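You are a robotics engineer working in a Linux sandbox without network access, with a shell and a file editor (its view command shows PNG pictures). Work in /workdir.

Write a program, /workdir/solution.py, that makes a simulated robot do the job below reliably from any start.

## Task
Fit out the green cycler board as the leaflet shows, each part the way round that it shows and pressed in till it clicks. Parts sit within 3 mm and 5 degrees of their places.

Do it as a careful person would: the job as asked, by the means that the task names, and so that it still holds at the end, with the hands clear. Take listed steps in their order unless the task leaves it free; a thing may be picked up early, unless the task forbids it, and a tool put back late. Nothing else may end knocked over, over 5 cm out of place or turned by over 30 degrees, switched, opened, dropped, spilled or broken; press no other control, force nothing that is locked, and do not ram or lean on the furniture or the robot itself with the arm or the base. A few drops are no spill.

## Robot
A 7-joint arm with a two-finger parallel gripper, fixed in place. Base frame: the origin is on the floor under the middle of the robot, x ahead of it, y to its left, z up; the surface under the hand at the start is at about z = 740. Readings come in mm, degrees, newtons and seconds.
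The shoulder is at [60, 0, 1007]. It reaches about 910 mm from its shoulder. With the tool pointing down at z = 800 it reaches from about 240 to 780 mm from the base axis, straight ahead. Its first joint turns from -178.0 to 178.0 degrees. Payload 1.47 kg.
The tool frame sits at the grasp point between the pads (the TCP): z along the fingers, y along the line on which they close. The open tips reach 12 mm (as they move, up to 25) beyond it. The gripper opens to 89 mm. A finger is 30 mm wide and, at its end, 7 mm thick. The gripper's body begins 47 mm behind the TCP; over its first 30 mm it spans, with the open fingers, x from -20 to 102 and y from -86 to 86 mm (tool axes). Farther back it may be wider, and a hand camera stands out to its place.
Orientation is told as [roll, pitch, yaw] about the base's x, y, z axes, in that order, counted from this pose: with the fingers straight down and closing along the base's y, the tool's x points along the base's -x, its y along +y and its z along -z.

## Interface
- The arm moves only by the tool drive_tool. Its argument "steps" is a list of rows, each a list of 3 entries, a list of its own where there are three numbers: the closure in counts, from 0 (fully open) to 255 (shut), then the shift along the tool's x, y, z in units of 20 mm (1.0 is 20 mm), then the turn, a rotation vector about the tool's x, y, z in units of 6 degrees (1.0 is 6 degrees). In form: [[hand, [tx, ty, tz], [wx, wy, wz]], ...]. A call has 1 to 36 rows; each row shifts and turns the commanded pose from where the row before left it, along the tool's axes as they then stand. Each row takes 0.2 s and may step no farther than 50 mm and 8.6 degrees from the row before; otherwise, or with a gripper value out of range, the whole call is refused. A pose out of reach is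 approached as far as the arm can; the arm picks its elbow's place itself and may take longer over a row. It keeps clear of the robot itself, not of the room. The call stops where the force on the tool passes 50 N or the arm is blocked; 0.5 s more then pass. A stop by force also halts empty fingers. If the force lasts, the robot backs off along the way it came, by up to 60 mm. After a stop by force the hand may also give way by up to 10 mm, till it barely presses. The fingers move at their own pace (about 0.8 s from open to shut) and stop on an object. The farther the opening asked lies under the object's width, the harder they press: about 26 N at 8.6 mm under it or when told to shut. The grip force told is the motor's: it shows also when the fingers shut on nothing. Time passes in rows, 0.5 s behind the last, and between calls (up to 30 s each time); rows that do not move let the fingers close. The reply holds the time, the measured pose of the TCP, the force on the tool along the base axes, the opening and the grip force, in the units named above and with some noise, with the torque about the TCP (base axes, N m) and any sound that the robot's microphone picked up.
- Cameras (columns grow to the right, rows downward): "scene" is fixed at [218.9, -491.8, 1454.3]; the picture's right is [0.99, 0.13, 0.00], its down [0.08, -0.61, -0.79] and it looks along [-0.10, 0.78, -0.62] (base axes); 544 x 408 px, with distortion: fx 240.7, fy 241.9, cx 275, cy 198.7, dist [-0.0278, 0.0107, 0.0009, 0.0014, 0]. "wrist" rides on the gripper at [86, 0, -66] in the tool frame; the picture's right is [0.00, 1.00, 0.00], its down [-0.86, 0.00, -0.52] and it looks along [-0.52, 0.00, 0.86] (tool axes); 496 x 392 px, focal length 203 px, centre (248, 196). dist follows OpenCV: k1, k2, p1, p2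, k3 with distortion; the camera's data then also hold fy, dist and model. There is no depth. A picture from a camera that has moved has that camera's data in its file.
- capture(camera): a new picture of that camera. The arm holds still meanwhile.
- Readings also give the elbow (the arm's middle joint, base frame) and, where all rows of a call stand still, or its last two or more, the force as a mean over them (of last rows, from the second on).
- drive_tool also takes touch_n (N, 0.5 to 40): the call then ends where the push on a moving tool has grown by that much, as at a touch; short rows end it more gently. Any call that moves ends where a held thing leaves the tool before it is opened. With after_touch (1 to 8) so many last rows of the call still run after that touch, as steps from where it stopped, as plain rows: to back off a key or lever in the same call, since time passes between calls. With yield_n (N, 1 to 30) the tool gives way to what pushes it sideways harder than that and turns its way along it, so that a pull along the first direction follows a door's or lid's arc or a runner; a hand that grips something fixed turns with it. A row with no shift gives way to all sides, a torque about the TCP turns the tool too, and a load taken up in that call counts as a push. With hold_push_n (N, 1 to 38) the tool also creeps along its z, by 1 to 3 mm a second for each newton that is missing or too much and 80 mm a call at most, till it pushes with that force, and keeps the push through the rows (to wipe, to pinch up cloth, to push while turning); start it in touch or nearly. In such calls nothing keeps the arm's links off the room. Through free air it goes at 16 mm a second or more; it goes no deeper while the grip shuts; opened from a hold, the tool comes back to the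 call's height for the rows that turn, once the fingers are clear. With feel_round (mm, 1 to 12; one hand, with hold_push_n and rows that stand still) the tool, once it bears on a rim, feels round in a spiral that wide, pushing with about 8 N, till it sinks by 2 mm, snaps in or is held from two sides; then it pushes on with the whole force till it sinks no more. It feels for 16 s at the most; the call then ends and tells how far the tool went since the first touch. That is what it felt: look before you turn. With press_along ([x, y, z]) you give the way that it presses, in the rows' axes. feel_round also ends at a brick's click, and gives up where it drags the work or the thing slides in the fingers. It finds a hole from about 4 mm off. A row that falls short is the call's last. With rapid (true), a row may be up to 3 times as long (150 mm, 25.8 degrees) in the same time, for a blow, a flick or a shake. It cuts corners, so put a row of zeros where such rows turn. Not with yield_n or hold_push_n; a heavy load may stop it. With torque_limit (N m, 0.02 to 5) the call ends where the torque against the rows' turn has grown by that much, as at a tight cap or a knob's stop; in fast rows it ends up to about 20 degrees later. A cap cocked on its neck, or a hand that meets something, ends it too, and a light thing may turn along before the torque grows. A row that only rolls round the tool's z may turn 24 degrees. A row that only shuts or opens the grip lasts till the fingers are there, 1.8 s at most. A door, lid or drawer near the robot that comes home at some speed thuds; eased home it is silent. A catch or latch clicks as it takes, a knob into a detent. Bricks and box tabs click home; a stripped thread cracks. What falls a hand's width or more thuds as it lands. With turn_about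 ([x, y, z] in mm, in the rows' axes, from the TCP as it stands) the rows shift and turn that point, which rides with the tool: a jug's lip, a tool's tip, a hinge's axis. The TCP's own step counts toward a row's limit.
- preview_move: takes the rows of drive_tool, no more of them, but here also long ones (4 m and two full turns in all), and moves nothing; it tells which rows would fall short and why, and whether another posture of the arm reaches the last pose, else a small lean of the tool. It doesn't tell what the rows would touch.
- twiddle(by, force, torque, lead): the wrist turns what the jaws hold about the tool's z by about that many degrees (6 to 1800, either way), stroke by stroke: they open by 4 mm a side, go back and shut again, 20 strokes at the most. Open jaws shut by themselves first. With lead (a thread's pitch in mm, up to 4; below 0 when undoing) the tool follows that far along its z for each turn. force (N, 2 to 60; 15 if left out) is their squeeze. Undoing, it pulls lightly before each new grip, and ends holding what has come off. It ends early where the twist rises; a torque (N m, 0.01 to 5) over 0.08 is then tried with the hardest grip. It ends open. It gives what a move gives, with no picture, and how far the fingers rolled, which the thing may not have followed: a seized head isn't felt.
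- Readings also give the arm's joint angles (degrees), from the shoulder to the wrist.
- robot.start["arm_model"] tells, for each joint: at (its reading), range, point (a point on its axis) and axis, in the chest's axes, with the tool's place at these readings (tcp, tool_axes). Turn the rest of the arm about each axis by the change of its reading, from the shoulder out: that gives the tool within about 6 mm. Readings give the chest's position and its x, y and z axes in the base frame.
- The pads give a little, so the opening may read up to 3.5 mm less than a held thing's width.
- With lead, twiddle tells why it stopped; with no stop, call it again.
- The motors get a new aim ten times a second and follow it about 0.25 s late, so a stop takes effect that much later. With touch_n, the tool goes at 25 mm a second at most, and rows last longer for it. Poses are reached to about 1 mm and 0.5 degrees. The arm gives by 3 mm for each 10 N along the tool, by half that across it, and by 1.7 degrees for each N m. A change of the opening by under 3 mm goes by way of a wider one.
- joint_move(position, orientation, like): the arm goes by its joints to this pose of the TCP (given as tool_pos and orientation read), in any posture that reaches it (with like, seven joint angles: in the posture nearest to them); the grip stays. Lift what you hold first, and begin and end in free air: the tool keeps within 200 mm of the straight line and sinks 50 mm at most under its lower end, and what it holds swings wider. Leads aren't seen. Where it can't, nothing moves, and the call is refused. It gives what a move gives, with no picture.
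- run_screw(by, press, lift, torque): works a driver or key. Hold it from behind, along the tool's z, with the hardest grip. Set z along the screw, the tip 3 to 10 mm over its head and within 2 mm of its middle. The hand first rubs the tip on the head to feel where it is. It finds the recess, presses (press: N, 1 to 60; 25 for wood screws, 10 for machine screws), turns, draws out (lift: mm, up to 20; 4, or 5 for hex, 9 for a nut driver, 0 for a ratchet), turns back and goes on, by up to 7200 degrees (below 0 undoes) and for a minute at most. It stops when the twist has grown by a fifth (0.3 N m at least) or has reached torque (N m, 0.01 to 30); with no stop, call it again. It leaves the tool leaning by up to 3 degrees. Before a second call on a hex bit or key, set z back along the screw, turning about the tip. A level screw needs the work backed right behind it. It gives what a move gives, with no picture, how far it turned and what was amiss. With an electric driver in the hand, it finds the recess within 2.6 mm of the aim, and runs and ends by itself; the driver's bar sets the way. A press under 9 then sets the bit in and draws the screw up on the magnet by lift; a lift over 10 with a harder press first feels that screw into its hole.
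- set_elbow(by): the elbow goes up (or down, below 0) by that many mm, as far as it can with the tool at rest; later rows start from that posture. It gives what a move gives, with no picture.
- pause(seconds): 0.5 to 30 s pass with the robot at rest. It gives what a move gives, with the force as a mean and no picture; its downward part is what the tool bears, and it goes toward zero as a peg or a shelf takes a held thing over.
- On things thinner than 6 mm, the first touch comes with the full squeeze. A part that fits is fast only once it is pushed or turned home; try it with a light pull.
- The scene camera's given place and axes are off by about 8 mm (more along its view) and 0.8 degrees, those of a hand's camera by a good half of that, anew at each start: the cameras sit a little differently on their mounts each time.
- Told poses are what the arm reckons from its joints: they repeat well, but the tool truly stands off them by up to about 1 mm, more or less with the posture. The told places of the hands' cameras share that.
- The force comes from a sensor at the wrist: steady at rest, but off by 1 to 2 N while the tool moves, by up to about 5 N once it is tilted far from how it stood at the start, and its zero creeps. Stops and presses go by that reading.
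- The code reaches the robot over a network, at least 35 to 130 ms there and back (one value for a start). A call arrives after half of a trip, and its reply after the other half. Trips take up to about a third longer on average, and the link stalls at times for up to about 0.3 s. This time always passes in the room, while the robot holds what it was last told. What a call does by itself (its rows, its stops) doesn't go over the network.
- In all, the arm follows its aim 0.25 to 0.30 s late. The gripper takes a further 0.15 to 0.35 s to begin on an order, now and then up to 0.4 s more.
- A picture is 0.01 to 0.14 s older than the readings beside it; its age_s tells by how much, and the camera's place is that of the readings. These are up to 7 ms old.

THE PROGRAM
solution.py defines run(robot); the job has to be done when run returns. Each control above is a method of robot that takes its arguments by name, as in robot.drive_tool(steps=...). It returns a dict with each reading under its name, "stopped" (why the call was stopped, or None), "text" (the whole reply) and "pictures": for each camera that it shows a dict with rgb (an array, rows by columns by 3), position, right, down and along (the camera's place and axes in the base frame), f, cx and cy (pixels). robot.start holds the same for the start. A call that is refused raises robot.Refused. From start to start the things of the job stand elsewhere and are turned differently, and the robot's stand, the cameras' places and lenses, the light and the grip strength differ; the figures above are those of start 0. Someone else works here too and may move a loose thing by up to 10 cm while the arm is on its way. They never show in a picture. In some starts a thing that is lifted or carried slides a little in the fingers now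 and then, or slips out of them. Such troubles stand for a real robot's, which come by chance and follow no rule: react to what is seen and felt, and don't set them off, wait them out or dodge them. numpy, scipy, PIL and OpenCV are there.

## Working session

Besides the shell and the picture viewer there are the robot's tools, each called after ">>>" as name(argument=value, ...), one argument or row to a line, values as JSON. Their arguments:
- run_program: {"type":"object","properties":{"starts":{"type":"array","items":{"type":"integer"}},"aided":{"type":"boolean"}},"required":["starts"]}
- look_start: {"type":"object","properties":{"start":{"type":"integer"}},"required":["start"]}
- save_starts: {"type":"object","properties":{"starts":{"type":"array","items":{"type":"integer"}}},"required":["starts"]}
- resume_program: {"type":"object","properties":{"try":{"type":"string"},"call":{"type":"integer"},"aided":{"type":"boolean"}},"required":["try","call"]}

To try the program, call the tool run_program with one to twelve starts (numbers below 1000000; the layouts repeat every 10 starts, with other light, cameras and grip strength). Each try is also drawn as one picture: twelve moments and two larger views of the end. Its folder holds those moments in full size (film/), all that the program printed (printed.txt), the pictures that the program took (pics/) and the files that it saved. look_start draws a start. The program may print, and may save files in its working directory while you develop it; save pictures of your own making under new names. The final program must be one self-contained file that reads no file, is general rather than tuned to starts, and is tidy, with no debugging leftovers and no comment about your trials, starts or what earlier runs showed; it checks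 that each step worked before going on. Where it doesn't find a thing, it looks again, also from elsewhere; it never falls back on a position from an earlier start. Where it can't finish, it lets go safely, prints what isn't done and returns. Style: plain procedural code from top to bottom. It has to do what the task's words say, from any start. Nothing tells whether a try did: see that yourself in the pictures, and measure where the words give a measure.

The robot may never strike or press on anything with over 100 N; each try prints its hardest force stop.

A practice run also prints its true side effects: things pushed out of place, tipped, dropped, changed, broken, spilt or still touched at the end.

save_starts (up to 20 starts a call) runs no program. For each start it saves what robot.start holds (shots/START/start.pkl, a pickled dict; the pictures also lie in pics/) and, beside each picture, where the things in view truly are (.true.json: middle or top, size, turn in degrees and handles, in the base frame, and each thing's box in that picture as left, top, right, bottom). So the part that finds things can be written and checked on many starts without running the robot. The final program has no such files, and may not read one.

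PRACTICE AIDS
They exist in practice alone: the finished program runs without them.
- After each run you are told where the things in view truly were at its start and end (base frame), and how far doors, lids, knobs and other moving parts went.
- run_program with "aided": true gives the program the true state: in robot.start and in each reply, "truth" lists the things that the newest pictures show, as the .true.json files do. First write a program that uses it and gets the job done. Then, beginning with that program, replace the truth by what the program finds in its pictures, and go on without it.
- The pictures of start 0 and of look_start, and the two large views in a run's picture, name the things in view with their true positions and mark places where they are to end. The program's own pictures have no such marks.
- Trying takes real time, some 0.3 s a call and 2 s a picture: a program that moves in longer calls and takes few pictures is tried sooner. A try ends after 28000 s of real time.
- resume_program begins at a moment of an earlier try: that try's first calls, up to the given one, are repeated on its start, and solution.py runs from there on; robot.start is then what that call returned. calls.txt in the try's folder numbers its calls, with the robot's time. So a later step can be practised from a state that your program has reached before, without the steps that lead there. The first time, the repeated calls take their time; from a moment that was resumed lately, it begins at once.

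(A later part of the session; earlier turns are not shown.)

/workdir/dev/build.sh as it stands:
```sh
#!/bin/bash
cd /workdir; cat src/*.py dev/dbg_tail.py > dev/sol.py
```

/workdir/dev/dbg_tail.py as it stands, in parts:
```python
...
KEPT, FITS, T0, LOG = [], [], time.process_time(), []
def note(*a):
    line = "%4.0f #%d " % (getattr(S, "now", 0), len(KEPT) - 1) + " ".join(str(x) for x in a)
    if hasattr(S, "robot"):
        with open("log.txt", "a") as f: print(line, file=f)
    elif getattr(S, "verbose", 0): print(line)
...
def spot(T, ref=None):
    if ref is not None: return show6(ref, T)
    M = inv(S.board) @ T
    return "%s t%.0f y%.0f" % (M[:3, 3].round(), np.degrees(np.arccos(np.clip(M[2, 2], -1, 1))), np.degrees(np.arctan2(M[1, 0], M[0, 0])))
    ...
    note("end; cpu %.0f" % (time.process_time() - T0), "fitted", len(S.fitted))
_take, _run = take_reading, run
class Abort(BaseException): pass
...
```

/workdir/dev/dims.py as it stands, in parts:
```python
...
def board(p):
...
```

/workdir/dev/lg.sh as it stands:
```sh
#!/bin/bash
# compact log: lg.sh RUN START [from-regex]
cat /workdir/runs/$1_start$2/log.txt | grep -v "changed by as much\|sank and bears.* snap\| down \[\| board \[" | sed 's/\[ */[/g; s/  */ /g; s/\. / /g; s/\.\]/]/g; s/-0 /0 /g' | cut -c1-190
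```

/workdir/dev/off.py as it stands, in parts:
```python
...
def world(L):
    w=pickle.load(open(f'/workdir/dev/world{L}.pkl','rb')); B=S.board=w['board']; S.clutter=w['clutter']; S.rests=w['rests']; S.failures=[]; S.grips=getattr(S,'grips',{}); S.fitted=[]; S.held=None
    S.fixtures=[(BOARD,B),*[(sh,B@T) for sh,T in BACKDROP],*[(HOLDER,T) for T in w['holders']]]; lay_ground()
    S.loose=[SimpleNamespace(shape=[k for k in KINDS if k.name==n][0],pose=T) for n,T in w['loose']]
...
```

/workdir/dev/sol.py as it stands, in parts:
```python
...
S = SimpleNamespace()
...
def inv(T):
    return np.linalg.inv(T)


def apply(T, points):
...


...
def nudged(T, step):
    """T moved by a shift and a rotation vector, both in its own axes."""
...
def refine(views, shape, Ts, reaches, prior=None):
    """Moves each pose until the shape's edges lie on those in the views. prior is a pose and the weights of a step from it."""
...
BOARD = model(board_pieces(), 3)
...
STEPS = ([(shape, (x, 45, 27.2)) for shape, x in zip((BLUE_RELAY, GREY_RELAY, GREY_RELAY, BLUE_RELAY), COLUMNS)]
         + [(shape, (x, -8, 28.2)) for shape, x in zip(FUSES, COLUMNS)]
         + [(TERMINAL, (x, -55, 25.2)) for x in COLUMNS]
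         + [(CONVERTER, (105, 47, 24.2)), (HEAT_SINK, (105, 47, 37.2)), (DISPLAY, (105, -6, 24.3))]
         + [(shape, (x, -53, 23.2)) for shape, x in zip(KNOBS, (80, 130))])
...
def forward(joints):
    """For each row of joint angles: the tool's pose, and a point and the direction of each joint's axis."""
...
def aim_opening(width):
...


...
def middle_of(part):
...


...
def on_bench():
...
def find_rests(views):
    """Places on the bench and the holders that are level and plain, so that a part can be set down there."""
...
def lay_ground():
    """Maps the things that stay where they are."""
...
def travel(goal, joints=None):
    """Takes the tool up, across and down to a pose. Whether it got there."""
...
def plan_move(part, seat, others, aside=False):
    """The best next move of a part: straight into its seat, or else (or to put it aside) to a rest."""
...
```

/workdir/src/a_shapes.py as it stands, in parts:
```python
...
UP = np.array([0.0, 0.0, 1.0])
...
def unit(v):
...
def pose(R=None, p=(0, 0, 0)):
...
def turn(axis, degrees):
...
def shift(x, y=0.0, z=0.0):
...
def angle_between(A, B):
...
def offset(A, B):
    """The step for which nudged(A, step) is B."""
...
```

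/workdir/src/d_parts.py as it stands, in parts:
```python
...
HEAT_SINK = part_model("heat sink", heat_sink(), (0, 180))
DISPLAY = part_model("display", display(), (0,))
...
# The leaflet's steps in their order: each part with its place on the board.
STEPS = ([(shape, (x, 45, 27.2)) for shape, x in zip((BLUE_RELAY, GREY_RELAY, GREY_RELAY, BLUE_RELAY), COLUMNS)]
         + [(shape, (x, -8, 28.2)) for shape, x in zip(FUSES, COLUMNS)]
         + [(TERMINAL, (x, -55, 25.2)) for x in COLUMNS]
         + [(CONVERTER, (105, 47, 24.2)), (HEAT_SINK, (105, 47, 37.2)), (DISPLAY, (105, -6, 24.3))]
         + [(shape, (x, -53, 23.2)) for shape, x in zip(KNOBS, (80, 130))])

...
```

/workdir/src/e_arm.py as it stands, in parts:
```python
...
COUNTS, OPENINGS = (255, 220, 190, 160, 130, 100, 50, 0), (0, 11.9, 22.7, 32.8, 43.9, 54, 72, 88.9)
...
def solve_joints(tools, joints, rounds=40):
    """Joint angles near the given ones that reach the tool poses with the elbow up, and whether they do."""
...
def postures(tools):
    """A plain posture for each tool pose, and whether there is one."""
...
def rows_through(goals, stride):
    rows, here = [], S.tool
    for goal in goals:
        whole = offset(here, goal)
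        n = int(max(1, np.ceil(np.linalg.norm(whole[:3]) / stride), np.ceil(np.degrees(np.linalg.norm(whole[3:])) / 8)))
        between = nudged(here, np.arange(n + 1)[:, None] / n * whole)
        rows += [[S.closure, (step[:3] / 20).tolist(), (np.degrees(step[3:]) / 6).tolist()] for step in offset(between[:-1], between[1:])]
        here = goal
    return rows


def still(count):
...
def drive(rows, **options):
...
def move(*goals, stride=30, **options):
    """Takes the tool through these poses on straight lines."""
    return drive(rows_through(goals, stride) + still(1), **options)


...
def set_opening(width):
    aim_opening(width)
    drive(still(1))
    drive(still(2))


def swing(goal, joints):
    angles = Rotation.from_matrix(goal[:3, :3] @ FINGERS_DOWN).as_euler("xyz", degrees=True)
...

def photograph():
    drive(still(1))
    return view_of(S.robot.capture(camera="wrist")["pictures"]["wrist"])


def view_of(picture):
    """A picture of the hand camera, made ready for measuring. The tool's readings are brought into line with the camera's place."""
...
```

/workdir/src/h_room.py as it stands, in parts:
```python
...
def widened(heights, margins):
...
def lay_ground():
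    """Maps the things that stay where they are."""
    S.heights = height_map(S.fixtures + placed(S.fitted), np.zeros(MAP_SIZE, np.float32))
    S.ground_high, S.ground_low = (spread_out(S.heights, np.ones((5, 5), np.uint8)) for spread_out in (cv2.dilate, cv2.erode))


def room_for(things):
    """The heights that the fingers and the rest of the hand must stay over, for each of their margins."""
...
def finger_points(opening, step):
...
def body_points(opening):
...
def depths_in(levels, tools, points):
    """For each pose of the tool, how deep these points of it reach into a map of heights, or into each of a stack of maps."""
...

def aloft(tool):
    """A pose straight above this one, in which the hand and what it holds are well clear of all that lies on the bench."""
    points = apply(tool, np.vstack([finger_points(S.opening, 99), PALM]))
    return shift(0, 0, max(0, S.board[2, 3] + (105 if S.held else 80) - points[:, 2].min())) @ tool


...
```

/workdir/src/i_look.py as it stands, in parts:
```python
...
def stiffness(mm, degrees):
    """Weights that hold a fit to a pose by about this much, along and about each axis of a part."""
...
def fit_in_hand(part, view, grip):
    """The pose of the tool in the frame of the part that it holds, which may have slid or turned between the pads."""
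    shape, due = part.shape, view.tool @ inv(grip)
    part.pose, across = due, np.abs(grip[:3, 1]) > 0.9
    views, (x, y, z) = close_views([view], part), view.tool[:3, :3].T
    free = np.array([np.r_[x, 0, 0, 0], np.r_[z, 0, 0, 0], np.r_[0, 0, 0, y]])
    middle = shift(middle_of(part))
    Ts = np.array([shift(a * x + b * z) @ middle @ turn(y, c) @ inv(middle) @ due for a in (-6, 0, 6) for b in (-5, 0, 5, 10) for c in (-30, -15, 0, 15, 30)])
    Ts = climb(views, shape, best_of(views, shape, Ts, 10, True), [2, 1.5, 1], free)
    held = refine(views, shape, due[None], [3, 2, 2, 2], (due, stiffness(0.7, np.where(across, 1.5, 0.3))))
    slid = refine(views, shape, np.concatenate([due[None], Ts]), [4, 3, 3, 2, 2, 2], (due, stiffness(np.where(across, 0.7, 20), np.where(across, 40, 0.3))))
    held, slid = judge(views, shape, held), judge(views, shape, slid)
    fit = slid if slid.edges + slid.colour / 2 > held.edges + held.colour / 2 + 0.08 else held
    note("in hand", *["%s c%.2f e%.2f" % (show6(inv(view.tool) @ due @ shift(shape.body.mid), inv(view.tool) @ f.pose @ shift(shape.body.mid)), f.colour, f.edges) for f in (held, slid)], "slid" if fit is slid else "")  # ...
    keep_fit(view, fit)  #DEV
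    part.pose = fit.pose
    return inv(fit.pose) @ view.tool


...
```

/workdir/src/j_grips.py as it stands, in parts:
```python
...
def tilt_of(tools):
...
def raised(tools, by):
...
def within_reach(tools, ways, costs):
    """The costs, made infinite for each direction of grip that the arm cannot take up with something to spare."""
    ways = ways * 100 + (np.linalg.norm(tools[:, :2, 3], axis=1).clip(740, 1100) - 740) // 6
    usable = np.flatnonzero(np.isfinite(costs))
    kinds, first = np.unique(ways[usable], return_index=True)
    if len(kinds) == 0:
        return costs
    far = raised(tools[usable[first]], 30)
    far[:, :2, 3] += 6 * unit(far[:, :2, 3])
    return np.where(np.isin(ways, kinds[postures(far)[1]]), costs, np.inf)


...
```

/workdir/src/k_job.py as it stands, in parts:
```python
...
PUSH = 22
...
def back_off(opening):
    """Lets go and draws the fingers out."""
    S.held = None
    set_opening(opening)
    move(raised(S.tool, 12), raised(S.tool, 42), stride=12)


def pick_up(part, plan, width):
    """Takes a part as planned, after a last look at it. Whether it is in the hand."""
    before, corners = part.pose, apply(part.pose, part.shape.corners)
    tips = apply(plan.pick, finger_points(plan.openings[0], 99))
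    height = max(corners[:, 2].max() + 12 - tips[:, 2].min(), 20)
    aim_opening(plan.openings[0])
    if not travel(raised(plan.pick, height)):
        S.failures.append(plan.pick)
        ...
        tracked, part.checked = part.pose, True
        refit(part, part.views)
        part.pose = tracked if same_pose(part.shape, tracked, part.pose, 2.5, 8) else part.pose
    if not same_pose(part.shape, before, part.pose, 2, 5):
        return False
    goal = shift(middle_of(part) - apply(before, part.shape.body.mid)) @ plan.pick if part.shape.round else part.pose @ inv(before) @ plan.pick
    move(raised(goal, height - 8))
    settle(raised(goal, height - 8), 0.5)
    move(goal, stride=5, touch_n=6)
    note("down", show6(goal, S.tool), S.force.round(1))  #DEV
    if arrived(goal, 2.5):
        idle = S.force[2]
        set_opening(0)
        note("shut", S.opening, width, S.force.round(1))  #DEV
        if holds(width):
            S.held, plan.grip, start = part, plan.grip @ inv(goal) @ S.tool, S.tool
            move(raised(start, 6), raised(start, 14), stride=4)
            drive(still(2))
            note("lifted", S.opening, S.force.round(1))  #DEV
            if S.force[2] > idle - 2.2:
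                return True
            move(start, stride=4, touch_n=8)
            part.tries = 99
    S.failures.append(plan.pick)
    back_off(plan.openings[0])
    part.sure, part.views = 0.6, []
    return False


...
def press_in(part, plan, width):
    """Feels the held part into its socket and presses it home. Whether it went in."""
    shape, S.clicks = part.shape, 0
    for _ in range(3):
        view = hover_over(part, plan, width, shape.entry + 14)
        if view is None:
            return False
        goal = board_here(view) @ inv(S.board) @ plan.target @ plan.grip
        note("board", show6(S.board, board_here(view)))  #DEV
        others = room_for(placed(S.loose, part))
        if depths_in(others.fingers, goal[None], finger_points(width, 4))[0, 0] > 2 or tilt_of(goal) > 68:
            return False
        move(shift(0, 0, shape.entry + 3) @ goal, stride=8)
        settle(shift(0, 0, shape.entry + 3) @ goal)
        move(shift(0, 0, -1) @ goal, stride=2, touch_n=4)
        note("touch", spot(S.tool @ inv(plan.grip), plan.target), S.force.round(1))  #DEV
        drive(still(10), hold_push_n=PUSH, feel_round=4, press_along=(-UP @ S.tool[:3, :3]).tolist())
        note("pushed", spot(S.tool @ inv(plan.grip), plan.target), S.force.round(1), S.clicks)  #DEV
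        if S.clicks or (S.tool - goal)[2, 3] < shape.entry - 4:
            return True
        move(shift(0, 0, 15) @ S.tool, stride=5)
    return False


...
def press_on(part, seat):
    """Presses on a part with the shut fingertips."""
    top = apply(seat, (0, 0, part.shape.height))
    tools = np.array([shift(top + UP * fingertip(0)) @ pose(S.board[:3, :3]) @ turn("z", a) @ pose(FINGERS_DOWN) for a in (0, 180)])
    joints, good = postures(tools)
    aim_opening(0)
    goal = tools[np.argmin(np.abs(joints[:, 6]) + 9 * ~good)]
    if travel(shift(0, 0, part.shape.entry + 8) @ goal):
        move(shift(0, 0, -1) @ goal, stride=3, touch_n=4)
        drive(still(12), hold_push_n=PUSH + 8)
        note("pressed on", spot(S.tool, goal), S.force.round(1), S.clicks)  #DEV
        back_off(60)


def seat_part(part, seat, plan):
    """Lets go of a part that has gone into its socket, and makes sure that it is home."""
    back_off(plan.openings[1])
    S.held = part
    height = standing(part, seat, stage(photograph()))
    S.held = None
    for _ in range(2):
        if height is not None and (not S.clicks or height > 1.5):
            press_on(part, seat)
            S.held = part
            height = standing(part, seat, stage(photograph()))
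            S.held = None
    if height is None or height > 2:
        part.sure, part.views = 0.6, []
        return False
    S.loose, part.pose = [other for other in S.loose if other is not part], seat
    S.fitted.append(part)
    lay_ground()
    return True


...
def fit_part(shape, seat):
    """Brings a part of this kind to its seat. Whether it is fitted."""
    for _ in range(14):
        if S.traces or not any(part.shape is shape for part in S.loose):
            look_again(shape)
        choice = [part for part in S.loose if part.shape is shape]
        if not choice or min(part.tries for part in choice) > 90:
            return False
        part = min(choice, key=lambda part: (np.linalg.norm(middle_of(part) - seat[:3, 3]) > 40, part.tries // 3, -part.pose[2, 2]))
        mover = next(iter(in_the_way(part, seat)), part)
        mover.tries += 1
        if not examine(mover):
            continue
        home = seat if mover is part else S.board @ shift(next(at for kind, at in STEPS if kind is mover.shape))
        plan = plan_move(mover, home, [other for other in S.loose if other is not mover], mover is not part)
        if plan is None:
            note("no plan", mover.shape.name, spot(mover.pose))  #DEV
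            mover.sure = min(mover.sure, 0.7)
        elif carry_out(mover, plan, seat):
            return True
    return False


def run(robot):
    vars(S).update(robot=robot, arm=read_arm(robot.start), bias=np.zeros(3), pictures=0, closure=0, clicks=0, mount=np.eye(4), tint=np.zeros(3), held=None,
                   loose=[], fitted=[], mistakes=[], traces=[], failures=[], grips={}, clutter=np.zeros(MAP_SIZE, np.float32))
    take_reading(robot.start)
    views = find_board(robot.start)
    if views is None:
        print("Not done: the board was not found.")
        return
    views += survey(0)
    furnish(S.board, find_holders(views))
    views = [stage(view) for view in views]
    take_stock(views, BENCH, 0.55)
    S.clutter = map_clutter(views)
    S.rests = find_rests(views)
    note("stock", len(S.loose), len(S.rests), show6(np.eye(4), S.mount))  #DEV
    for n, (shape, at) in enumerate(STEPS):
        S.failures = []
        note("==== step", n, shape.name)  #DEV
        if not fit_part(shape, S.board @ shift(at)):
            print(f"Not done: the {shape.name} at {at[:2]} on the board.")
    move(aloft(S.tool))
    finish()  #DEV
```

View /tmp/a.png

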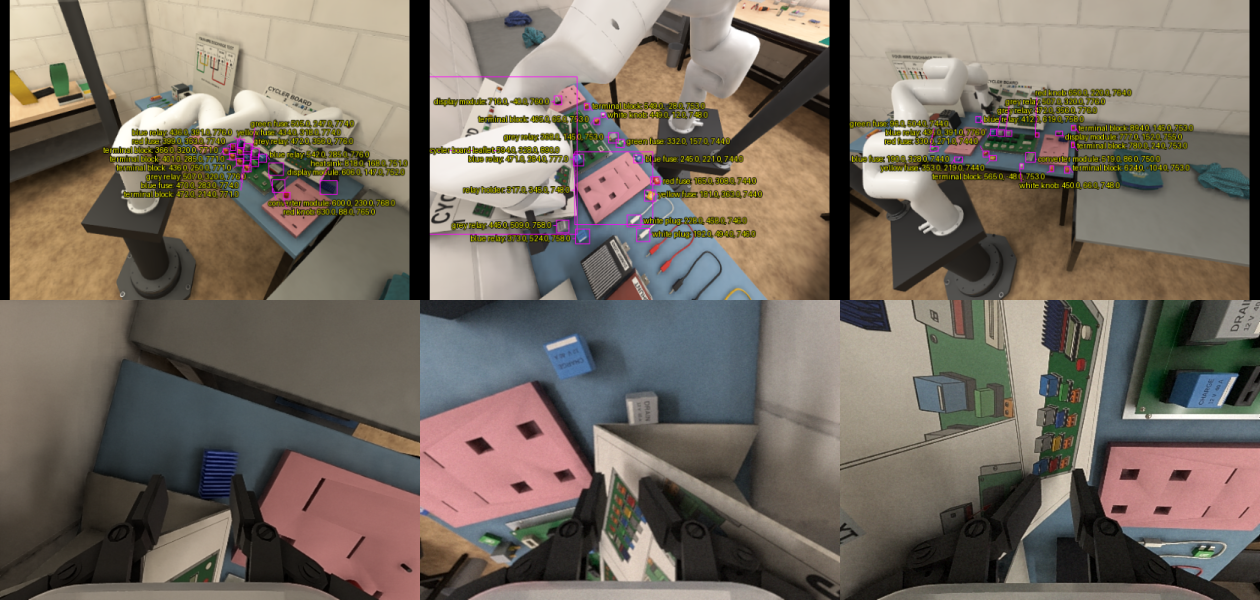

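```bash
cd /workdir
python - <<'E'
import sys; sys.path.insert(0,'/workdir/dev')
from off import *
world(0)
T,p,a=forward(S.arm.at[None]); print(apply(inv(T[0]),p[0])); print(a[0]@T[0,:3,:3])
print(np.percentile(S.clutter[S.clutter>0],[10,50,90,99]))
E
cat src/d_board.py | head -30; sed -n '/^def map_clutter/,$p' src/g_find.py
```

```text
[[ 326.31 -356.08   64.14]
 [ 326.31 -356.08   64.14]
 [ 323.65 -353.37 -228.86]
 [ 288.16 -314.65 -228.16]
 [  51.33  -56.09 -246.79]
 [  51.33  -56.09 -246.79]
 [  -0.03   -0.04 -149.8 ]]
[[-0.   -0.   -1.  ]
 [ 0.74  0.67 -0.  ]
 [-0.01  0.01 -1.  ]
 [ 0.74  0.68 -0.  ]
 [-0.67  0.73  0.17]
 [ 0.74  0.68 -0.  ]
 [-0.    0.    1.  ]]
[ 10.  55. 120. 150.]


# ---------------------------------------------------------------- the board

COLUMNS = (-125, -75, -25, 25)
HEIGHT_TRUST = 5


def board_pieces():
    pieces = [box(0, 0, 309.6, 159.6, 14.4, 16, "board"), box(0, 0, 329.5, 174, 0, 5.5, "steel")]
    for x in COLUMNS:
        pieces += [box(x, 45, 30.6, 30.6, 16, 27.2, "black"), box(x, -8, 35.6, 14.8, 16, 28.2, "black"), box(x, -55, 26.2, 18.4, 16, 25.2, "white"),
                   box(x, -55, 18.5, 8, 25.2, 25.2, "black"), box(x, 54, 7.5, 2, 27.2, 27.2, "black")]
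        pieces += [box(x + 8 * s, 42, 2, 7.5, 27.2, 27.2, "black") for s in (1, -1)]
        pieces += [box(x + 8.5 * s, -8, 8.8, 2.7, 28.2, 28.2, "black") for s in (1, -1)]
    pieces += [box(105, 47, 57.6, 35.7, 16, 24.2, "black"), box(105, -6, 50.3, 20.3, 16, 24.3, "white"), box(105, -6, 33, 3.2, 24.3, 24.3, "black")]
    for x in (80, 130):
        pieces += [box(x, -53, 16.3, 16.3, 16, 23.1, "steel"), disc(x, -53, 5.4, 23.1, 34, "steel")]
    return pieces


BOARD = model(board_pieces(), 3)
ROUGH_BOARD = model([b for b in board_pieces() if not is_mark(b) and b.kind == "box"], 7)


def from_above(view, points, image):
    """What a picture shows at these places in the room, and whether it shows them at all."""
    local = apply(inv(view.cam), points)
    if view.lens is not None:
        r2 = ((local[..., :2] / np.maximum(local[..., 2:], 1e-3)) ** 2).sum(-1, keepdims=True).clip(0, 4)
def map_clutter(views):
    """A height map of what else stands on the bench: the space through which the views do not see what is known to lie behind."""
    bounds = [(low, low + size) for low, size in zip(MAP_LOW, MAP_SIZE[::-1])]
    points = grid_of(bounds, 4, np.arange(3, 160, 5))
    hidden, count = np.zeros(points.shape[:-1], np.float32), np.zeros(points.shape[:-1], np.float32)
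    for view in views:
        view = cut(view, None, None, placed(S.loose + S.fitted))
        telling = np.isin(view.expected, [PAINT_NUMBER[paint] for paint in ("bench", "foam", "board")])
        due = LIKELY[view.expected, view.cells]
        strange = due < 0.1 * (ANY_PAINT[view.cells] - due) + ANY_COLOUR / 4
        pixel, depth = project(view, apply(np.float32(inv(view.cam)), points))
        seen = in_picture(view, pixel, depth) & (depth < 500)
        seen[seen] = nearest(telling, pixel[seen]) & (nearest(view.depth, pixel[seen]) > depth[seen])
        count += seen
        hidden[seen] += nearest(strange, pixel[seen])
    filled = (hidden > 0.6 * count) & (count > 0)
    heights = np.float32(np.cumprod(ndimage.maximum_filter1d(filled, 3, 0), 0).sum(0) * 5.0 - 5).clip(0)
    heights = cv2.resize(heights, MAP_SIZE[::-1], interpolation=cv2.INTER_NEAREST)
    known = widened(height_map(placed(S.loose), S.heights), [6])[..., 0]
    heights[((known > 0) & (heights < known + 25)) | (cv2.erode(on_bench(), np.ones((21, 21), np.uint8)) == 0)] = 0
    return heights


def on_bench():
    x, y = np.meshgrid(np.arange(MAP_SIZE[1]) + MAP_LOW[0], np.arange(MAP_SIZE[0]) + MAP_LOW[1])
    return np.uint8((x < BENCH[0][1]) & (y > BENCH[1][0]))


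def find_rests(views):
    """Places on the bench and the holders that are level and plain, so that a part can be set down there."""
    level = (widened(np.maximum(S.heights, S.clutter), [24])[..., 0] + widened(-S.heights, [24])[..., 0] < 1) & (widened(1 - on_bench(), [45])[..., 0] == 0)
    rests = []
    for y in range(-140, 240, 12):
        for x in range(-360, 350, 12):
            cell = (y - MAP_LOW[1], x - MAP_LOW[0])
            if level[cell] and all(np.linalg.norm(on_board(x, y)[:2] - rest[:2]) > 35 for rest in rests):
                points = grid_of(((x - 20, x + 21), (y - 20, y + 21)), 1.5, [S.heights[cell]])[0]
                looks = [from_above(view, points, view.light) for view in best_views(views, on_board(x, y, S.heights[cell]), 2)]
                if looks and all(np.abs(light - cv2.blur(light, (9, 9))).max() < 0.14 for light, _ in looks):
                    rests.append(on_board(x, y, S.heights[cell]))
    return rests
```

```bash
cd /workdir; python - <<'E'
import re
def sub(p,a,b,cnt=1):
    p='/workdir/src/'+p; s=open(p).read(); assert a in s,(p,a); open(p,'w').write(s.replace(a,b))
# seats
sub('d_parts.py','(x, 45, 27.2)','(x, 45, 28)'); sub('d_parts.py','(x, -8, 28.2)','(x, -8, 28.7)'); sub('d_parts.py','(x, -55, 25.2)','(x, -55, 26.4)')
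sub('d_parts.py','(105, 47, 24.2)), (HEAT_SINK, (105, 47, 37.2)), (DISPLAY, (105, -6, 24.3))','(105, 47, 24.8)), (HEAT_SINK, (105, 47, 37.9)), (DISPLAY, (105, -6, 25))')
sub('d_parts.py','(x, -53, 23.2)','(x, -53, 24)')
# rows
sub('e_arm.py','''for step in offset(between[:-1], between[1:])]
''','''for step in offset(between[:-1], between[1:])] + still(1)
''')
sub('e_arm.py','drive(rows_through(goals, stride) + still(1), **options)','drive(rows_through(goals, stride), **options)')
p='/workdir/src/h_room.py'; s=open(p).read()
s=s.replace('''(cv2.dilate, cv2.erode))
''','''(cv2.dilate, cv2.erode))
    busy = np.maximum(S.heights, S.clutter.clip(0, 100))
    S.air_for_hand, S.air_for_arm = widened(np.maximum(busy, 54), [15])[..., 0] + 10, widened(np.maximum(busy, 25 * on_bench()), [50])[..., 0] + 60
''')
s=s[:s.index('def aloft(tool):')]+'''def arm_depths(joints):
    """For each posture, how far the wrist and the forearm are too low over what lies under them."""
    points = forward(joints)[1]
    return np.max([depths_in(S.air_for_arm, np.array([shift(place) for place in points[:, 5] + t * (points[:, 3] - points[:, 5])]), np.zeros((1, 3)))
                   for t in (0, 0.25, 0.5)], 0)


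def hand_and_load():
    """Points that outline the hand and what it holds, in the tool's frame."""
    load = [apply(S.load, S.held.shape.corners)] if S.held else []
    return np.vstack([finger_points(S.opening, 99), finger_points(np.interp(S.closure, COUNTS[::-1], OPENINGS[::-1]), 99), body_points(OPENINGS[-1]), *load])


def aloft(tool):
    """A pose straight above this one, in which the hand and what it holds are clear of the parts on the bench and on the board."""
    return shift(0, 0, max(0, S.board[2, 3] + 76 - apply(tool, hand_and_load())[:, 2].min())) @ tool


def porches(tool):
    """Ways from a pose to where the arm can swing: straight up, then perhaps forward, away from the leaflet. Each with its length."""
    ways, outline = [], hand_and_load()
    clutter, back = widened(S.clutter.clip(0, 100), [10])[..., 0] + 10, apply(inv(S.board), tool[:3, 3])[1]
    for forth in np.unique((back - np.array([300, 90, 20, -50, -120])).clip(0)):
        way = np.array([shift(-t * S.board[:3, 1]) @ aloft(tool) for t in np.linspace(0, forth, 12)])
        least = depths_in(clutter, way, outline).max().clip(0)
        ways += [(forth + 1.5 * higher, shift(0, 0, least + higher) @ way[[0, -1]]) for higher in (0, 30, 80)]
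    return ways


def can_swing(start, end):
    """Whether the arm stays well clear of everything as it goes by its joints from one posture to another."""
    joints = np.linspace(start, end, 8 + int(np.abs(end - start).max() / 0.06))
    return depths_in(S.air_for_hand, forward(joints)[0], hand_and_load()).max() < 0 and arm_depths(joints).max() < 0


def arrived(goal, mm=3):
    return np.linalg.norm((S.tool - goal)[:3, 3]) < mm and angle_between(S.tool, goal) < mm


def travel(goal, joints=None):
    """Takes the tool up, across and down to a pose. Whether it got there."""
    if np.linalg.norm((S.tool - goal)[:2, 3]) < 12 and angle_between(S.tool, goal) < 12:
        move(goal)
        return arrived(goal)
    lean = np.cross(goal[:3, 2], -UP) + 1e-9
    outs = porches(S.tool)
    ins = [(length + 200 * upright, shift(way[1, :3, 3]) @ turn(lean, upright * tilt_of(goal)) @ pose(goal[:3, :3]), way)
           for length, way in porches(goal) for upright in ((0, 0.5, 1) if tilt_of(goal) > 15 else (0,))]
    starts, can_start = solve_joints(np.array([way[1] for _, way in outs]), np.tile(S.joints, (len(outs), 1)), 8)
    ends, can_end = solve_joints(np.array([via for _, via, _ in ins]), np.tile(postures(goal[None])[0] if joints is None else joints, (len(ins), 1)))
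    left, refusals = None, []
    for one, two in sorted(itertools.product(np.flatnonzero(can_start), np.flatnonzero(can_end)), key=lambda pair: outs[pair[0]][0] + ins[pair[1]][0]):
        if refusals.count(two) > 1 or not can_swing(starts[one], ends[two]):
            continue
        if left != one:
            if move(*outs[one][1][left is not None:])["stopped"]:
                return False
            left, starts[one] = one, S.joints
            if not can_swing(starts[one], ends[two]):
                continue
        try:
            if swing(ins[two][1], ends[two])["stopped"]:
                return False
        except S.robot.Refused as why:
            note("refused", outs[one][0], ins[two][0], str(why)[:90])  #DEV
            refusals += [k for k, other in enumerate(ins) if angle_between(other[1], ins[two][1]) < 1]
            continue
        if outs[one][0] + ins[two][0] > 0 or np.abs(S.joints - ends[two]).max() > 0.15: note("way", round(outs[one][0]), round(ins[two][0]), np.degrees(S.joints - ends[two]).round())  #DEV
        rest = [step for step in (*ins[two][2][::-1], goal) if not arrived(step, 1.5)]
        return arrived(goal) if not rest or not move(*rest)["stopped"] else False
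    note("no way", spot(S.tool), spot(goal))  #DEV
    return False
'''
open(p,'w').write(s)
sub('j_grips.py','''    return np.where(np.isin(ways, kinds[postures(far)[1]]), costs, np.inf)''','''    joints, good = postures(far)
    return np.where(np.isin(ways, kinds[good & (arm_depths(joints) < -30)]), costs, np.inf)''')
# in-hand
sub('i_look.py','''    held = refine(views, shape, due[None], [3, 2, 2, 2], (due, stiffness(0.7, np.where(across, 1.5, 0.3))))
''','''    held = refine(views, shape, due[None], [3, 2, 2, 2], (due, stiffness(0.7, np.where(across, 5, 0.3))))
''')
sub('i_look.py','''    fit = slid if slid.edges + slid.colour / 2 > held.edges + held.colour / 2 + 0.08 else held
''','''    across_sight = np.linalg.norm(np.cross(middle_of(slid) - middle[:3, 3], unit(middle[:3, 3] - view.cam[:3, 3])))
    moved = across_sight > 1.5 or angle_between(slid.pose, due) > 7
    fit = slid if moved and slid.edges + slid.colour / 2 > held.edges + held.colour / 2 + 0.08 else held
''')
sub('i_look.py','''    part.pose = fit.pose
    return inv''','''    part.pose, S.load = fit.pose, inv(view.tool) @ fit.pose
    return inv''')
# job
sub('k_job.py','''    S.held = None
    set_opening(opening)
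    move(raised(S.tool, 12), raised(S.tool, 42), stride=12)
''','''    S.held = None
    set_opening(opening)
    move(raised(S.tool, 42), stride=12)


def overhang(part):
    """The shift that takes a part out from under the board's edge, where it may lie with a corner."""
    points, half = apply(inv(S.board) @ part.pose, part.shape.rim), BOARD.pieces[0].half[:2]
    axis = np.argmax(np.abs(points.mean(0)[:2]) - half)
    inside = half + 1.5 - np.abs(points[points[:, 2] < 14.5, :2])
    return S.board[:3, axis] * np.sign(points[:, axis].mean()) * min(inside[inside.min(1) > 0, axis].max(initial=0), 9)
''')
sub('k_job.py','''    move(goal, stride=5, touch_n=6)
''','''    drive(still(2))
    idle = S.force[2]
    move(goal, stride=5, touch_n=6)
''')
sub('k_job.py','''        idle = S.force[2]
        set_opening(0)''','''        set_opening(0)''')
sub('k_job.py','''            move(raised(start, 6), raised(start, 14), stride=4)
            drive(still(2))
''','''            S.load, out = inv(plan.grip), shift(overhang(part))
            note("out", out[:3, 3].round(1))  #DEV
            drive(rows_through([out @ raised(start, 1), out @ raised(start, 16)], 4) + still(2))
''')
sub('k_job.py','''            part.tries = 99
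''','''            part.tries += 3
''')
sub('k_job.py','''        if not choice or min(part.tries for part in choice) > 90:
''','''        if not choice or min(part.tries for part in choice) > 9:
''')
sub('k_job.py','''        drive(still(10), hold_push_n=PUSH, feel_round=4, press_along=(-UP @ S.tool[:3, :3]).tolist())
''','''        drive(still(10), hold_push_n=12, feel_round=4, press_along=(-UP @ S.tool[:3, :3]).tolist())
        note("felt", spot(S.tool @ inv(plan.grip), plan.target), S.force.round(1), S.clicks)  #DEV
        if not S.clicks and (S.tool - goal)[2, 3] < shape.entry - 1:
            move(shift(0, 0, -16) @ S.tool, stride=1, touch_n=PUSH)
''')
sub('k_job.py','''        back_off(60)
''','''        move(shift(0, 0, 20) @ S.tool, stride=10)
        back_off(60)
''')
sub('k_job.py','height > 1.5)','height > 1.8)')
p='/workdir/dev/dbg_tail.py'; s=open(p).read()
s=s.replace('_take, _run =','''def photograph():
    drive(still(1)); r = S.robot.capture(camera="wrist"); v = view_of(r["pictures"]["wrist"]); KEPT[-1]["truth"] = r.get("truth"); return v
_take, _run =''')
open(p,'w').write(s)
E
grep -n "S.held" src/*.py | grep -v "^src/k_job"; sed -n '/^def inv/,/^def model/p' src/a_shapes.py | head -70
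```

```text
src/g_find.py:74:    if not S.held:
src/h_room.py:93:    load = [apply(S.load, S.held.shape.corners)] if S.held else []
def inv(T):
    return np.linalg.inv(T)


def apply(T, points):
    return np.asarray(points, float) @ np.swapaxes(T[..., :3, :3], -1, -2) + (T[..., None, :3, 3] if T.ndim > 2 else T[:3, 3])


def angle_between(A, B):
    cosine = ((A[..., :3, :3] * B[..., :3, :3]).sum((-1, -2)) - 1) / 2
    return np.degrees(np.arccos(np.clip(cosine, -1, 1)))


def nudged(T, step):
    """T moved by a shift and a rotation vector, both in its own axes."""
    step = np.asarray(step, float)
    D = np.zeros(step.shape[:-1] + (4, 4))
    D[..., :3, :3] = Rotation.from_rotvec(step[..., 3:]).as_matrix()
    D[..., :3, 3] = step[..., :3]
    D[..., 3, 3] = 1
    return T @ D


def offset(A, B):
    """The step for which nudged(A, step) is B."""
    D = inv(A) @ B
    return np.concatenate([D[..., :3, 3], Rotation.from_matrix(D[..., :3, :3]).as_rotvec()], -1)


# ---------------------------------------------------------------- shapes

def box(x, y, wide, deep, low, high, paint, kind="box"):
    """A block (or an upright cylinder, kind "round"); a flat one is a mark on the face that it lies in."""
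    return SimpleNamespace(mid=np.array([x, y, (low + high) / 2]), half=np.array([wide, deep, high - low]) / 2, paint=paint, kind=kind)


def disc(x, y, across, low, high, paint):
    return box(x, y, across, across, low, high, paint, "round")


def spread(half, step):
    n = max(1, int(round(2 * half / step)))
    return ((np.arange(n) + 0.5) / n * 2 - 1) * half


def is_mark(piece):
    return piece.half.min() == 0


def outward(mark, body):
    k = int(np.argmin(mark.half))
    return np.eye(3)[k] * np.sign(mark.mid[k] - body.mid[k])


def edge_samples(pieces, step):
    """Rows of point, direction, the normals of the two faces that meet there, whether it shows only as an outline, and piece."""
    rows = []
    for n, b in enumerate(pieces):
        face = outward(b, pieces[0]) if is_mark(b) else None
        if b.paint in PRINTS:
            continue
        if b.kind == "round":
            for a in spread(np.pi, min(step / b.half[0], 0.8)):
                out, along = np.array([np.cos(a), np.sin(a), 0]), np.array([-np.sin(a), np.cos(a), 0])
                for s in (1, -1) if face is None else (0,):
                    normals = (s * UP, out) if face is None else (face, face)
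                    rows.append([*(b.mid + out * b.half + s * UP * b.half), *along, *normals[0], *normals[1], 0, n])
            for a in spread(np.pi, 0.2) if face is None else ():
                before, out, after = (np.array([np.cos(a + d), np.sin(a + d), 0]) for d in (-np.pi / 31, 0, np.pi / 31))
                rows += [[*(b.mid + out * b.half + z * UP), *UP, *before, *after, 1, n] for z in spread(b.half[2] - 1, step)]
```

```bash
cd /workdir; python - <<'E'
p='/workdir/src/k_job.py'; s=open(p).read()
s=s.replace('''    S.rests = find_rests(views)
''','''    S.rests = find_rests(views)
    lay_ground()
''')
open(p,'w').write(s)
E
dev/build.sh; cat dev/plans.py; cat > dev/dry.py <<'E'
# dry run of planner + travel on stored worlds
import sys; sys.path.insert(0,'/workdir/dev')
from off import *
class R: Refused=ValueError
def fmove(*goals,**k):
    for g in goals:
        for T in nudged(S.tool,np.linspace(0,1,5)[1:,None]*offset(S.tool,g)):
            q,ok=solve_joints(T[None],S.joints[None],8); S.joints=q[0]
        S.tool=g
    return {"stopped":None}
def fswing(g,q): S.tool=g; S.joints=q; return {"stopped":None}
sol.move=fmove; sol.swing=fswing
msgs=[]; sol.note=lambda *a: msgs.append(" ".join(map(str,a[:3])))
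for L in map(int,sys.argv[1:]):
    world(L); S.robot=R; S.opening=40; S.closure=130; S.joints=S.arm.at.copy(); S.tool=S.arm.tool.copy(); out=[]; t0=time.time()
    for shape,at in STEPS:
        seat=S.board@shift(at); part=[p for p in S.loose if p.shape is shape][0]; line=[]
        for k in range(4):
            plan=plan_move(part,seat,[o for o in S.loose if o is not part])
            if plan is None: line.append('NOPLAN'); break
            g=S.grips[shape.name].tools[plan.number]; S.held=None; S.opening=plan.openings[0]; aim_opening(S.opening); msgs.clear()
            a=travel(raised(plan.pick,40)); fmove(plan.pick); S.held=part; S.load=inv(g); S.opening=S.grips[shape.name].widths[plan.number]; S.closure=255
            b=travel(shift(0,0,25)@plan.place); fmove(plan.place); S.held=None
            line.append('%.0f%s%.0f/%.0f%s'%(plan.cost,'s' if plan.seated else 'r',tilt_of(plan.pick),tilt_of(plan.place),'' if a and b else ' FAIL%d%d'%(a,b))+''.join('('+m[4:]+')' for m in msgs if m[:3]=='way' and sum(map(float,m.split()[1:3]))>150))
            part.pose=plan.place@inv(g)
            if plan.seated: break
        part.pose=seat; S.loose=[o for o in S.loose if o is not part]; S.fitted.append(part); lay_ground()
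        out.append(shape.name[0]+shape.name.split()[-1][0]+':'+','.join(line))
    print(L,' '.join(out),'%.0fs'%(time.time()-t0),flush=True)
E
export OMP_NUM_THREADS=1; (python dev/dry.py 0 1 2 3 4 > /tmp/d1 2>&1 &  python dev/dry.py 5 6 7 8 9 > /tmp/d2 2>&1; wait); cat /tmp/d1 /tmp/d2
```

```text
import sys; sys.path.insert(0,'dev')
from off import *
def step(part,seat,aside=False):
    t=time.time(); pl=plan_move(part,seat,[p for p in S.loose if p is not part],aside)
    if pl is None: return None,' NONE'+str(apply(inv(S.board),middle_of(part)).round())
    g=S.grips[part.shape.name]; H=g.tools[pl.number]; w=g.widths[pl.number]
    sk=0 if part.shape.round else angle_between(pl.pick@inv(H),part.pose)
    txt=' %.1f(%d>%d%s%s%s)'%(pl.cost,round(tilt_of(pl.pick)),round(tilt_of(pl.place)),'' if min(pl.openings)-w>7 else 'n','z' if abs(H[2,1])>.9 else '',' s%d'%round(sk) if sk>3 else '')+('[%.0fs]'%(time.time()-t) if time.time()-t>8 else '')
    part.pose=pl.place@inv(H); return pl,txt
for L in map(int,sys.argv[1:]):
    world(L); o=[]; t0=time.time()
    for p in S.loose:
        if (np.abs(apply(inv(S.board),middle_of(p))[:2])<(155,80)).all(): o.append('park '+p.shape.name[:5]+step(p,S.board@shift([a for s,a in STEPS if s is p.shape][0]),True)[1])
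    for shape,at in STEPS:
        seat=S.board@shift(at); part=[p for p in S.loose if p.shape is shape][0]; txt=''
        for k in range(4):
            pl,t=step(part,seat); txt+=t
            if pl is None or pl.seated: break
        if pl is None or k>0 or pl.cost>2.6: o.append(shape.name.replace(' ','')[:7]+txt)
        S.loose=[p for p in S.loose if p is not part]; part.pose=seat; S.fitted.append(part); lay_ground()
    print('L',L,len(S.rests),'%.0fs'%(time.time()-t0),' | '.join(o),flush=True)
0 br:2s19/20 gr:1s1/0 gr:1s1/0 br:1s1/0 rf:13r2/0,8s60/30 yf:13r8/0,8s60/30 FAIL10 bf:12r9/10 FAIL00,8s60/30 FAIL00 gf:11s62/30 FAIL00 tb:1s0/0 tb:1s1/0 tb:8r1/0,6r50/40,1s0/0 tb:1s12/10 cc:1s1/0 hs:1s2/0 dd:1s2/0 rk:NOPLAN wk:NOPLAN 54s
1 br:2s29/30 gr:1s0/0 gr:1s1/0 br:1s1/0 rf:10s61/30 yf:10s50/50(210 0) bf:16r37/30,8s60/30(45 120) gf:16r30/30,8s60/30 tb:1s1/0 tb:1s1/0 tb:2s1/0 tb:1s1/0 cc:2s10/10 hs:11r46/50,1s0/0 FAIL01 dd:1s1/0 rk:2s1/0 wk:2s1/0 17s
2 br:1s1/0 gr:1s1/0 gr:2s45/10 br:1s1/0 rf:7s61/30 FAIL10 yf:8s62/30 FAIL00 bf:11r1/0,8s60/30(45 120) gf:12r2/0,8s60/30(45 120) tb:1s0/0 tb:2s9/10 tb:1s2/0 tb:2s10/10 cc:1s1/0 hs:2s19/20 dd:3s38/10 rk:3s10/10 wk:9s1/0 22s
3 br:1s0/0 gr:1s1/0 gr:1s1/0 br:1s1/0 rf:8s49/40 yf:10s30/60 bf:16r7/0,9s60/30(45 120) gf:11r0/0,8s60/30 tb:9r1/0,5s60/30 tb:1s1/0 tb:1s0/0 tb:2s21/20 cc:1s1/0 hs:2s20/20 dd:12r51/50(205 145),1s0/0 rk:2s1/0 wk:2s1/0 17s
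4 br:1s2/0 gr:1s0/0 gr:3s21/20 br:1s2/0 rf:11r1/0,8s60/30(120 65) yf:14r9/10,8s60/30 FAIL10 bf:10s51/40 FAIL01 gf:12s36/40 tb:2s1/0 tb:1s1/0 tb:1s1/0 tb:8r50/40,1s0/0 cc:9r42/40(218 96),1s0/0 hs:4s3/40 dd:2s15/0 rk:2s2/0 wk:6s6/10 25s
5 br:1s21/20 gr:1s0/0 gr:1s0/0 br:1s1/0 rf:12r9/10,8s60/30 yf:12r9/10(90 97),8s60/30 FAIL10 bf:9s60/30 gf:14r29/30(0 174)(174 120),8s60/30 FAIL10 tb:2s21/20 tb:5s60/30(120 45) tb:1s1/0 tb:2s1/0 cc:2s31/0 hs:3s19/20 dd:1s3/0 rk:2s10/10 wk:2s0/0 33s
6 br:1s11/10 gr:1s0/0 gr:6r30/60,1s0/0 br:1s2/0 rf:10s46/40 yf:7s59/30(0 210) bf:13r1/0,9s60/30(45 140) gf:8s50/40 tb:1s2/0 tb:2s3/0 tb:1s2/0 tb:1s3/0 cc:10r30/30(45 136),5s60/30 hs:6s39/40 dd:1s2/0 rk:3s23/20 wk:2s1/0 17s
7 br:1s1/0 gr:10s51/50(45 212)(213 120) gr:1s1/0 br:5r11/40,1s0/0 rf:9s62/30 FAIL10 yf:11r0/0,8s60/30 FAIL10 bf:13r9/0 FAIL00,8s60/30 FAIL00 gf:13r1/0 FAIL00,8s60/30(0 203)(45 120) tb:1s1/0 tb:1s1/0 tb:8r0/0,5s60/30 tb:2s39/0 cc:1s0/0 hs:2s20/10 dd:2s18/20 rk:2s2/0 wk:2s1/0 24s
8 br:1s0/0 gr:2s48/0 gr:1s1/0 br:1s2/0 rf:12r11/10,8s60/30 FAIL10 yf:11r2/0 FAIL00,8s60/30 FAIL01(120 145) bf:13r2/0 FAIL01,8s60/30(45 120) gf:8s60/30(45 120) tb:1s10/10 tb:4s32/30 FAIL01(144 190) tb:1s6/0 tb:1s4/0 cc:1s1/0 hs:1s3/0 dd:4s13/30 rk:2s1/0 wk:2s3/0 15s
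9 br:3s52/30 gr:2s30/30(256 19) gr:2s21/20 br:7r1/0,4s60/30 rf:12r12/0,8s60/30 FAIL10 yf:10s40/50(20 220)(45 145) bf:9s61/30 gf:12r11/10(0 195),8s60/30(45 120) tb:1s1/0 tb:6r30/60,1s0/0 tb:1s2/0 tb:2s23/20 cc:1s11/0 hs:3s14/30 dd:5s27/10 rk:3s9/10 wk:17s31/60 19s
```

```bash
cd /workdir; cat > /tmp/dbg.py <<'E'
import sys; sys.argv=sys.argv[:1]+['2','7']
src=open('/workdir/dev/dry.py').read()
src=src.replace("for L in map","""
def dnote(*a):
    msgs.append(" ".join(map(str,a[:3])))
    if a[0]=='no way':
        f=sys._getframe(1).f_locals
        print(a[1:],'start ok',f['can_start'].astype(int),'end ok',f['can_end'].astype(int)); 
        print(' q now',np.degrees(S.joints).round(),'q end',np.degrees(f['ends'][0]).round())
        for i,j in ((0,0),(-1,-3),(-1,-1)):
            q=np.linspace(f['starts'][i],f['ends'][j],9); print('  ',depths_in(S.air_for_hand,forward(q)[0],hand_and_load()).round(),arm_depths(q).round())
sol.note=dnote
for L in map""").replace("print(L,' '.join(out)","print(L,''")
exec(src)
E
python /tmp/dbg.py 2>&1 | head -24
```

```text
('[-238. -179.   27.] t119 y42', '[-125.  -30.   78.] t150 y-90') start ok [1 1 1] end ok [0 0 0 0 0 0 0 0 0 0 0 0 0 0 0 0 0 0 1 0 0 0 0 0 0 0 0]
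 q now [ 83.  20.  15. 147. -75.  69. 166.] q end [ 72.   1. -25. 153.   2.  -4. 168.]
   [-12.  24.  51.  67.  72.  65.  48.  22. -10.] [-222. -222. -222. -223. -224. -199. -200. -201. -201.]
   [-92. -61. -39. -24. -20. -26. -41. -64. -92.] [-292. -296. -299. -302. -304. -306. -307. -307. -308.]
   [-92. -78. -67. -59. -54. -54. -59. -70. -85.] [-292. -302. -312. -323. -333. -319. -330. -341. -353.]
('[-125.  -30.   53.] t150 y-90', '[-278. -199.   66.] t118 y86') start ok [0 0 0 0 0 0 0 0 0] end ok [1 1 0 1 1 0 1 1 0]
 q now [ 44.  13.   5. 152.  11. -16. 168.] q end [ 93.  31.  23. 167.  69. -78.  11.]
   [-11.   4.  17.  26.  29.  32.  27.  12. -12.] [-195. -172. -175. -155. -136. -120. -107.  -97.  -91.]
   [-92. -88. -82. -77. -73. -69. -66. -73. -92.] [-301. -284. -268. -251. -234. -218. -201. -186. -170.]
   [ -92. -136. -169. -186. -183. -158. -131. -107.  -95.] [-301. -316. -330. -317. -327. -335. -341. -344. -346.]
('[-278. -199.   26.] t118 y86', '[-75. -30.  78.] t150 y-90') start ok [0 0 0] end ok [1 0 0 0 0 0 0 0 0 1 0 0 0 0 0 0 0 0 0 0 0 0 0 0 0 0 0]
 q now [167.  59. -32. 167.  58. -39.  58.] q end [ -36.    5.   70.  151.  -24.   -3. -168.]
   [-12.  75. 130. 147. 131.  97.  55.  16. -12.] [ -99.  -91.  -92. -103. -122. -147. -175. -178. -203.]
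   [-92. -61. -46. -47. -55. -67. -77. -85. -92.] [-172. -186. -201. -217. -234. -251. -270. -289. -307.]
   [-92. -50. -29. -25. -31. -41. -52. -65. -85.] [-172. -188. -207. -229. -254. -257. -287. -319. -353.]
2  39s
('[-380. -191.   27.] t118 y94', '[-125.  -31.   80.] t150 y-90') start ok [1 1 1] end ok [1 0 0 0 0 0 0 0 0 1 0 0 0 0 0 0 0 0 0 0 0 0 0 0 0 0 0]
 q now [ 104.   16.   13.  156. -104.   62.  168.] q end [  42.   -8.    1.  162.  -16.   -4. -165.]
   [-12.  23.  47.  60.  63.  56.  42.  19. -12.] [-221. -222. -223. -224. -226. -202. -203. -204. -205.]
   [-92. -76. -65. -57. -55. -57. -64. -76. -92.] [-286. -292. -297. -302. -305. -308. -309. -310. -310.]
   [-92. -85. -80. -74. -72. -72. -72. -75. -85.] [-286. -298. -310. -323. -335. -321. -333. -344. -355.]
('[-289.   33.   44.] t120 y30', '[-75. -30.  79.] t150 y-90') start ok [1 1 1 1 1 1 1 1 1 1 1 1] end ok [0 0 0 0 0 0 0 0 0 0 0 0 0 0 0 0 0 0 0 0 0 0 0 0 0 0 0]
 q now [ 78.  38.   9. 110. -68.  75. 148.] q end [  70.   -9.  -38.  161.  -25.   -4. -168.]
   [-12.  11.  26.  35.  37.  34.  25.   9. -12.] [-193. -199. -206. -212. -217. -219. -218. -212. -204.]
```

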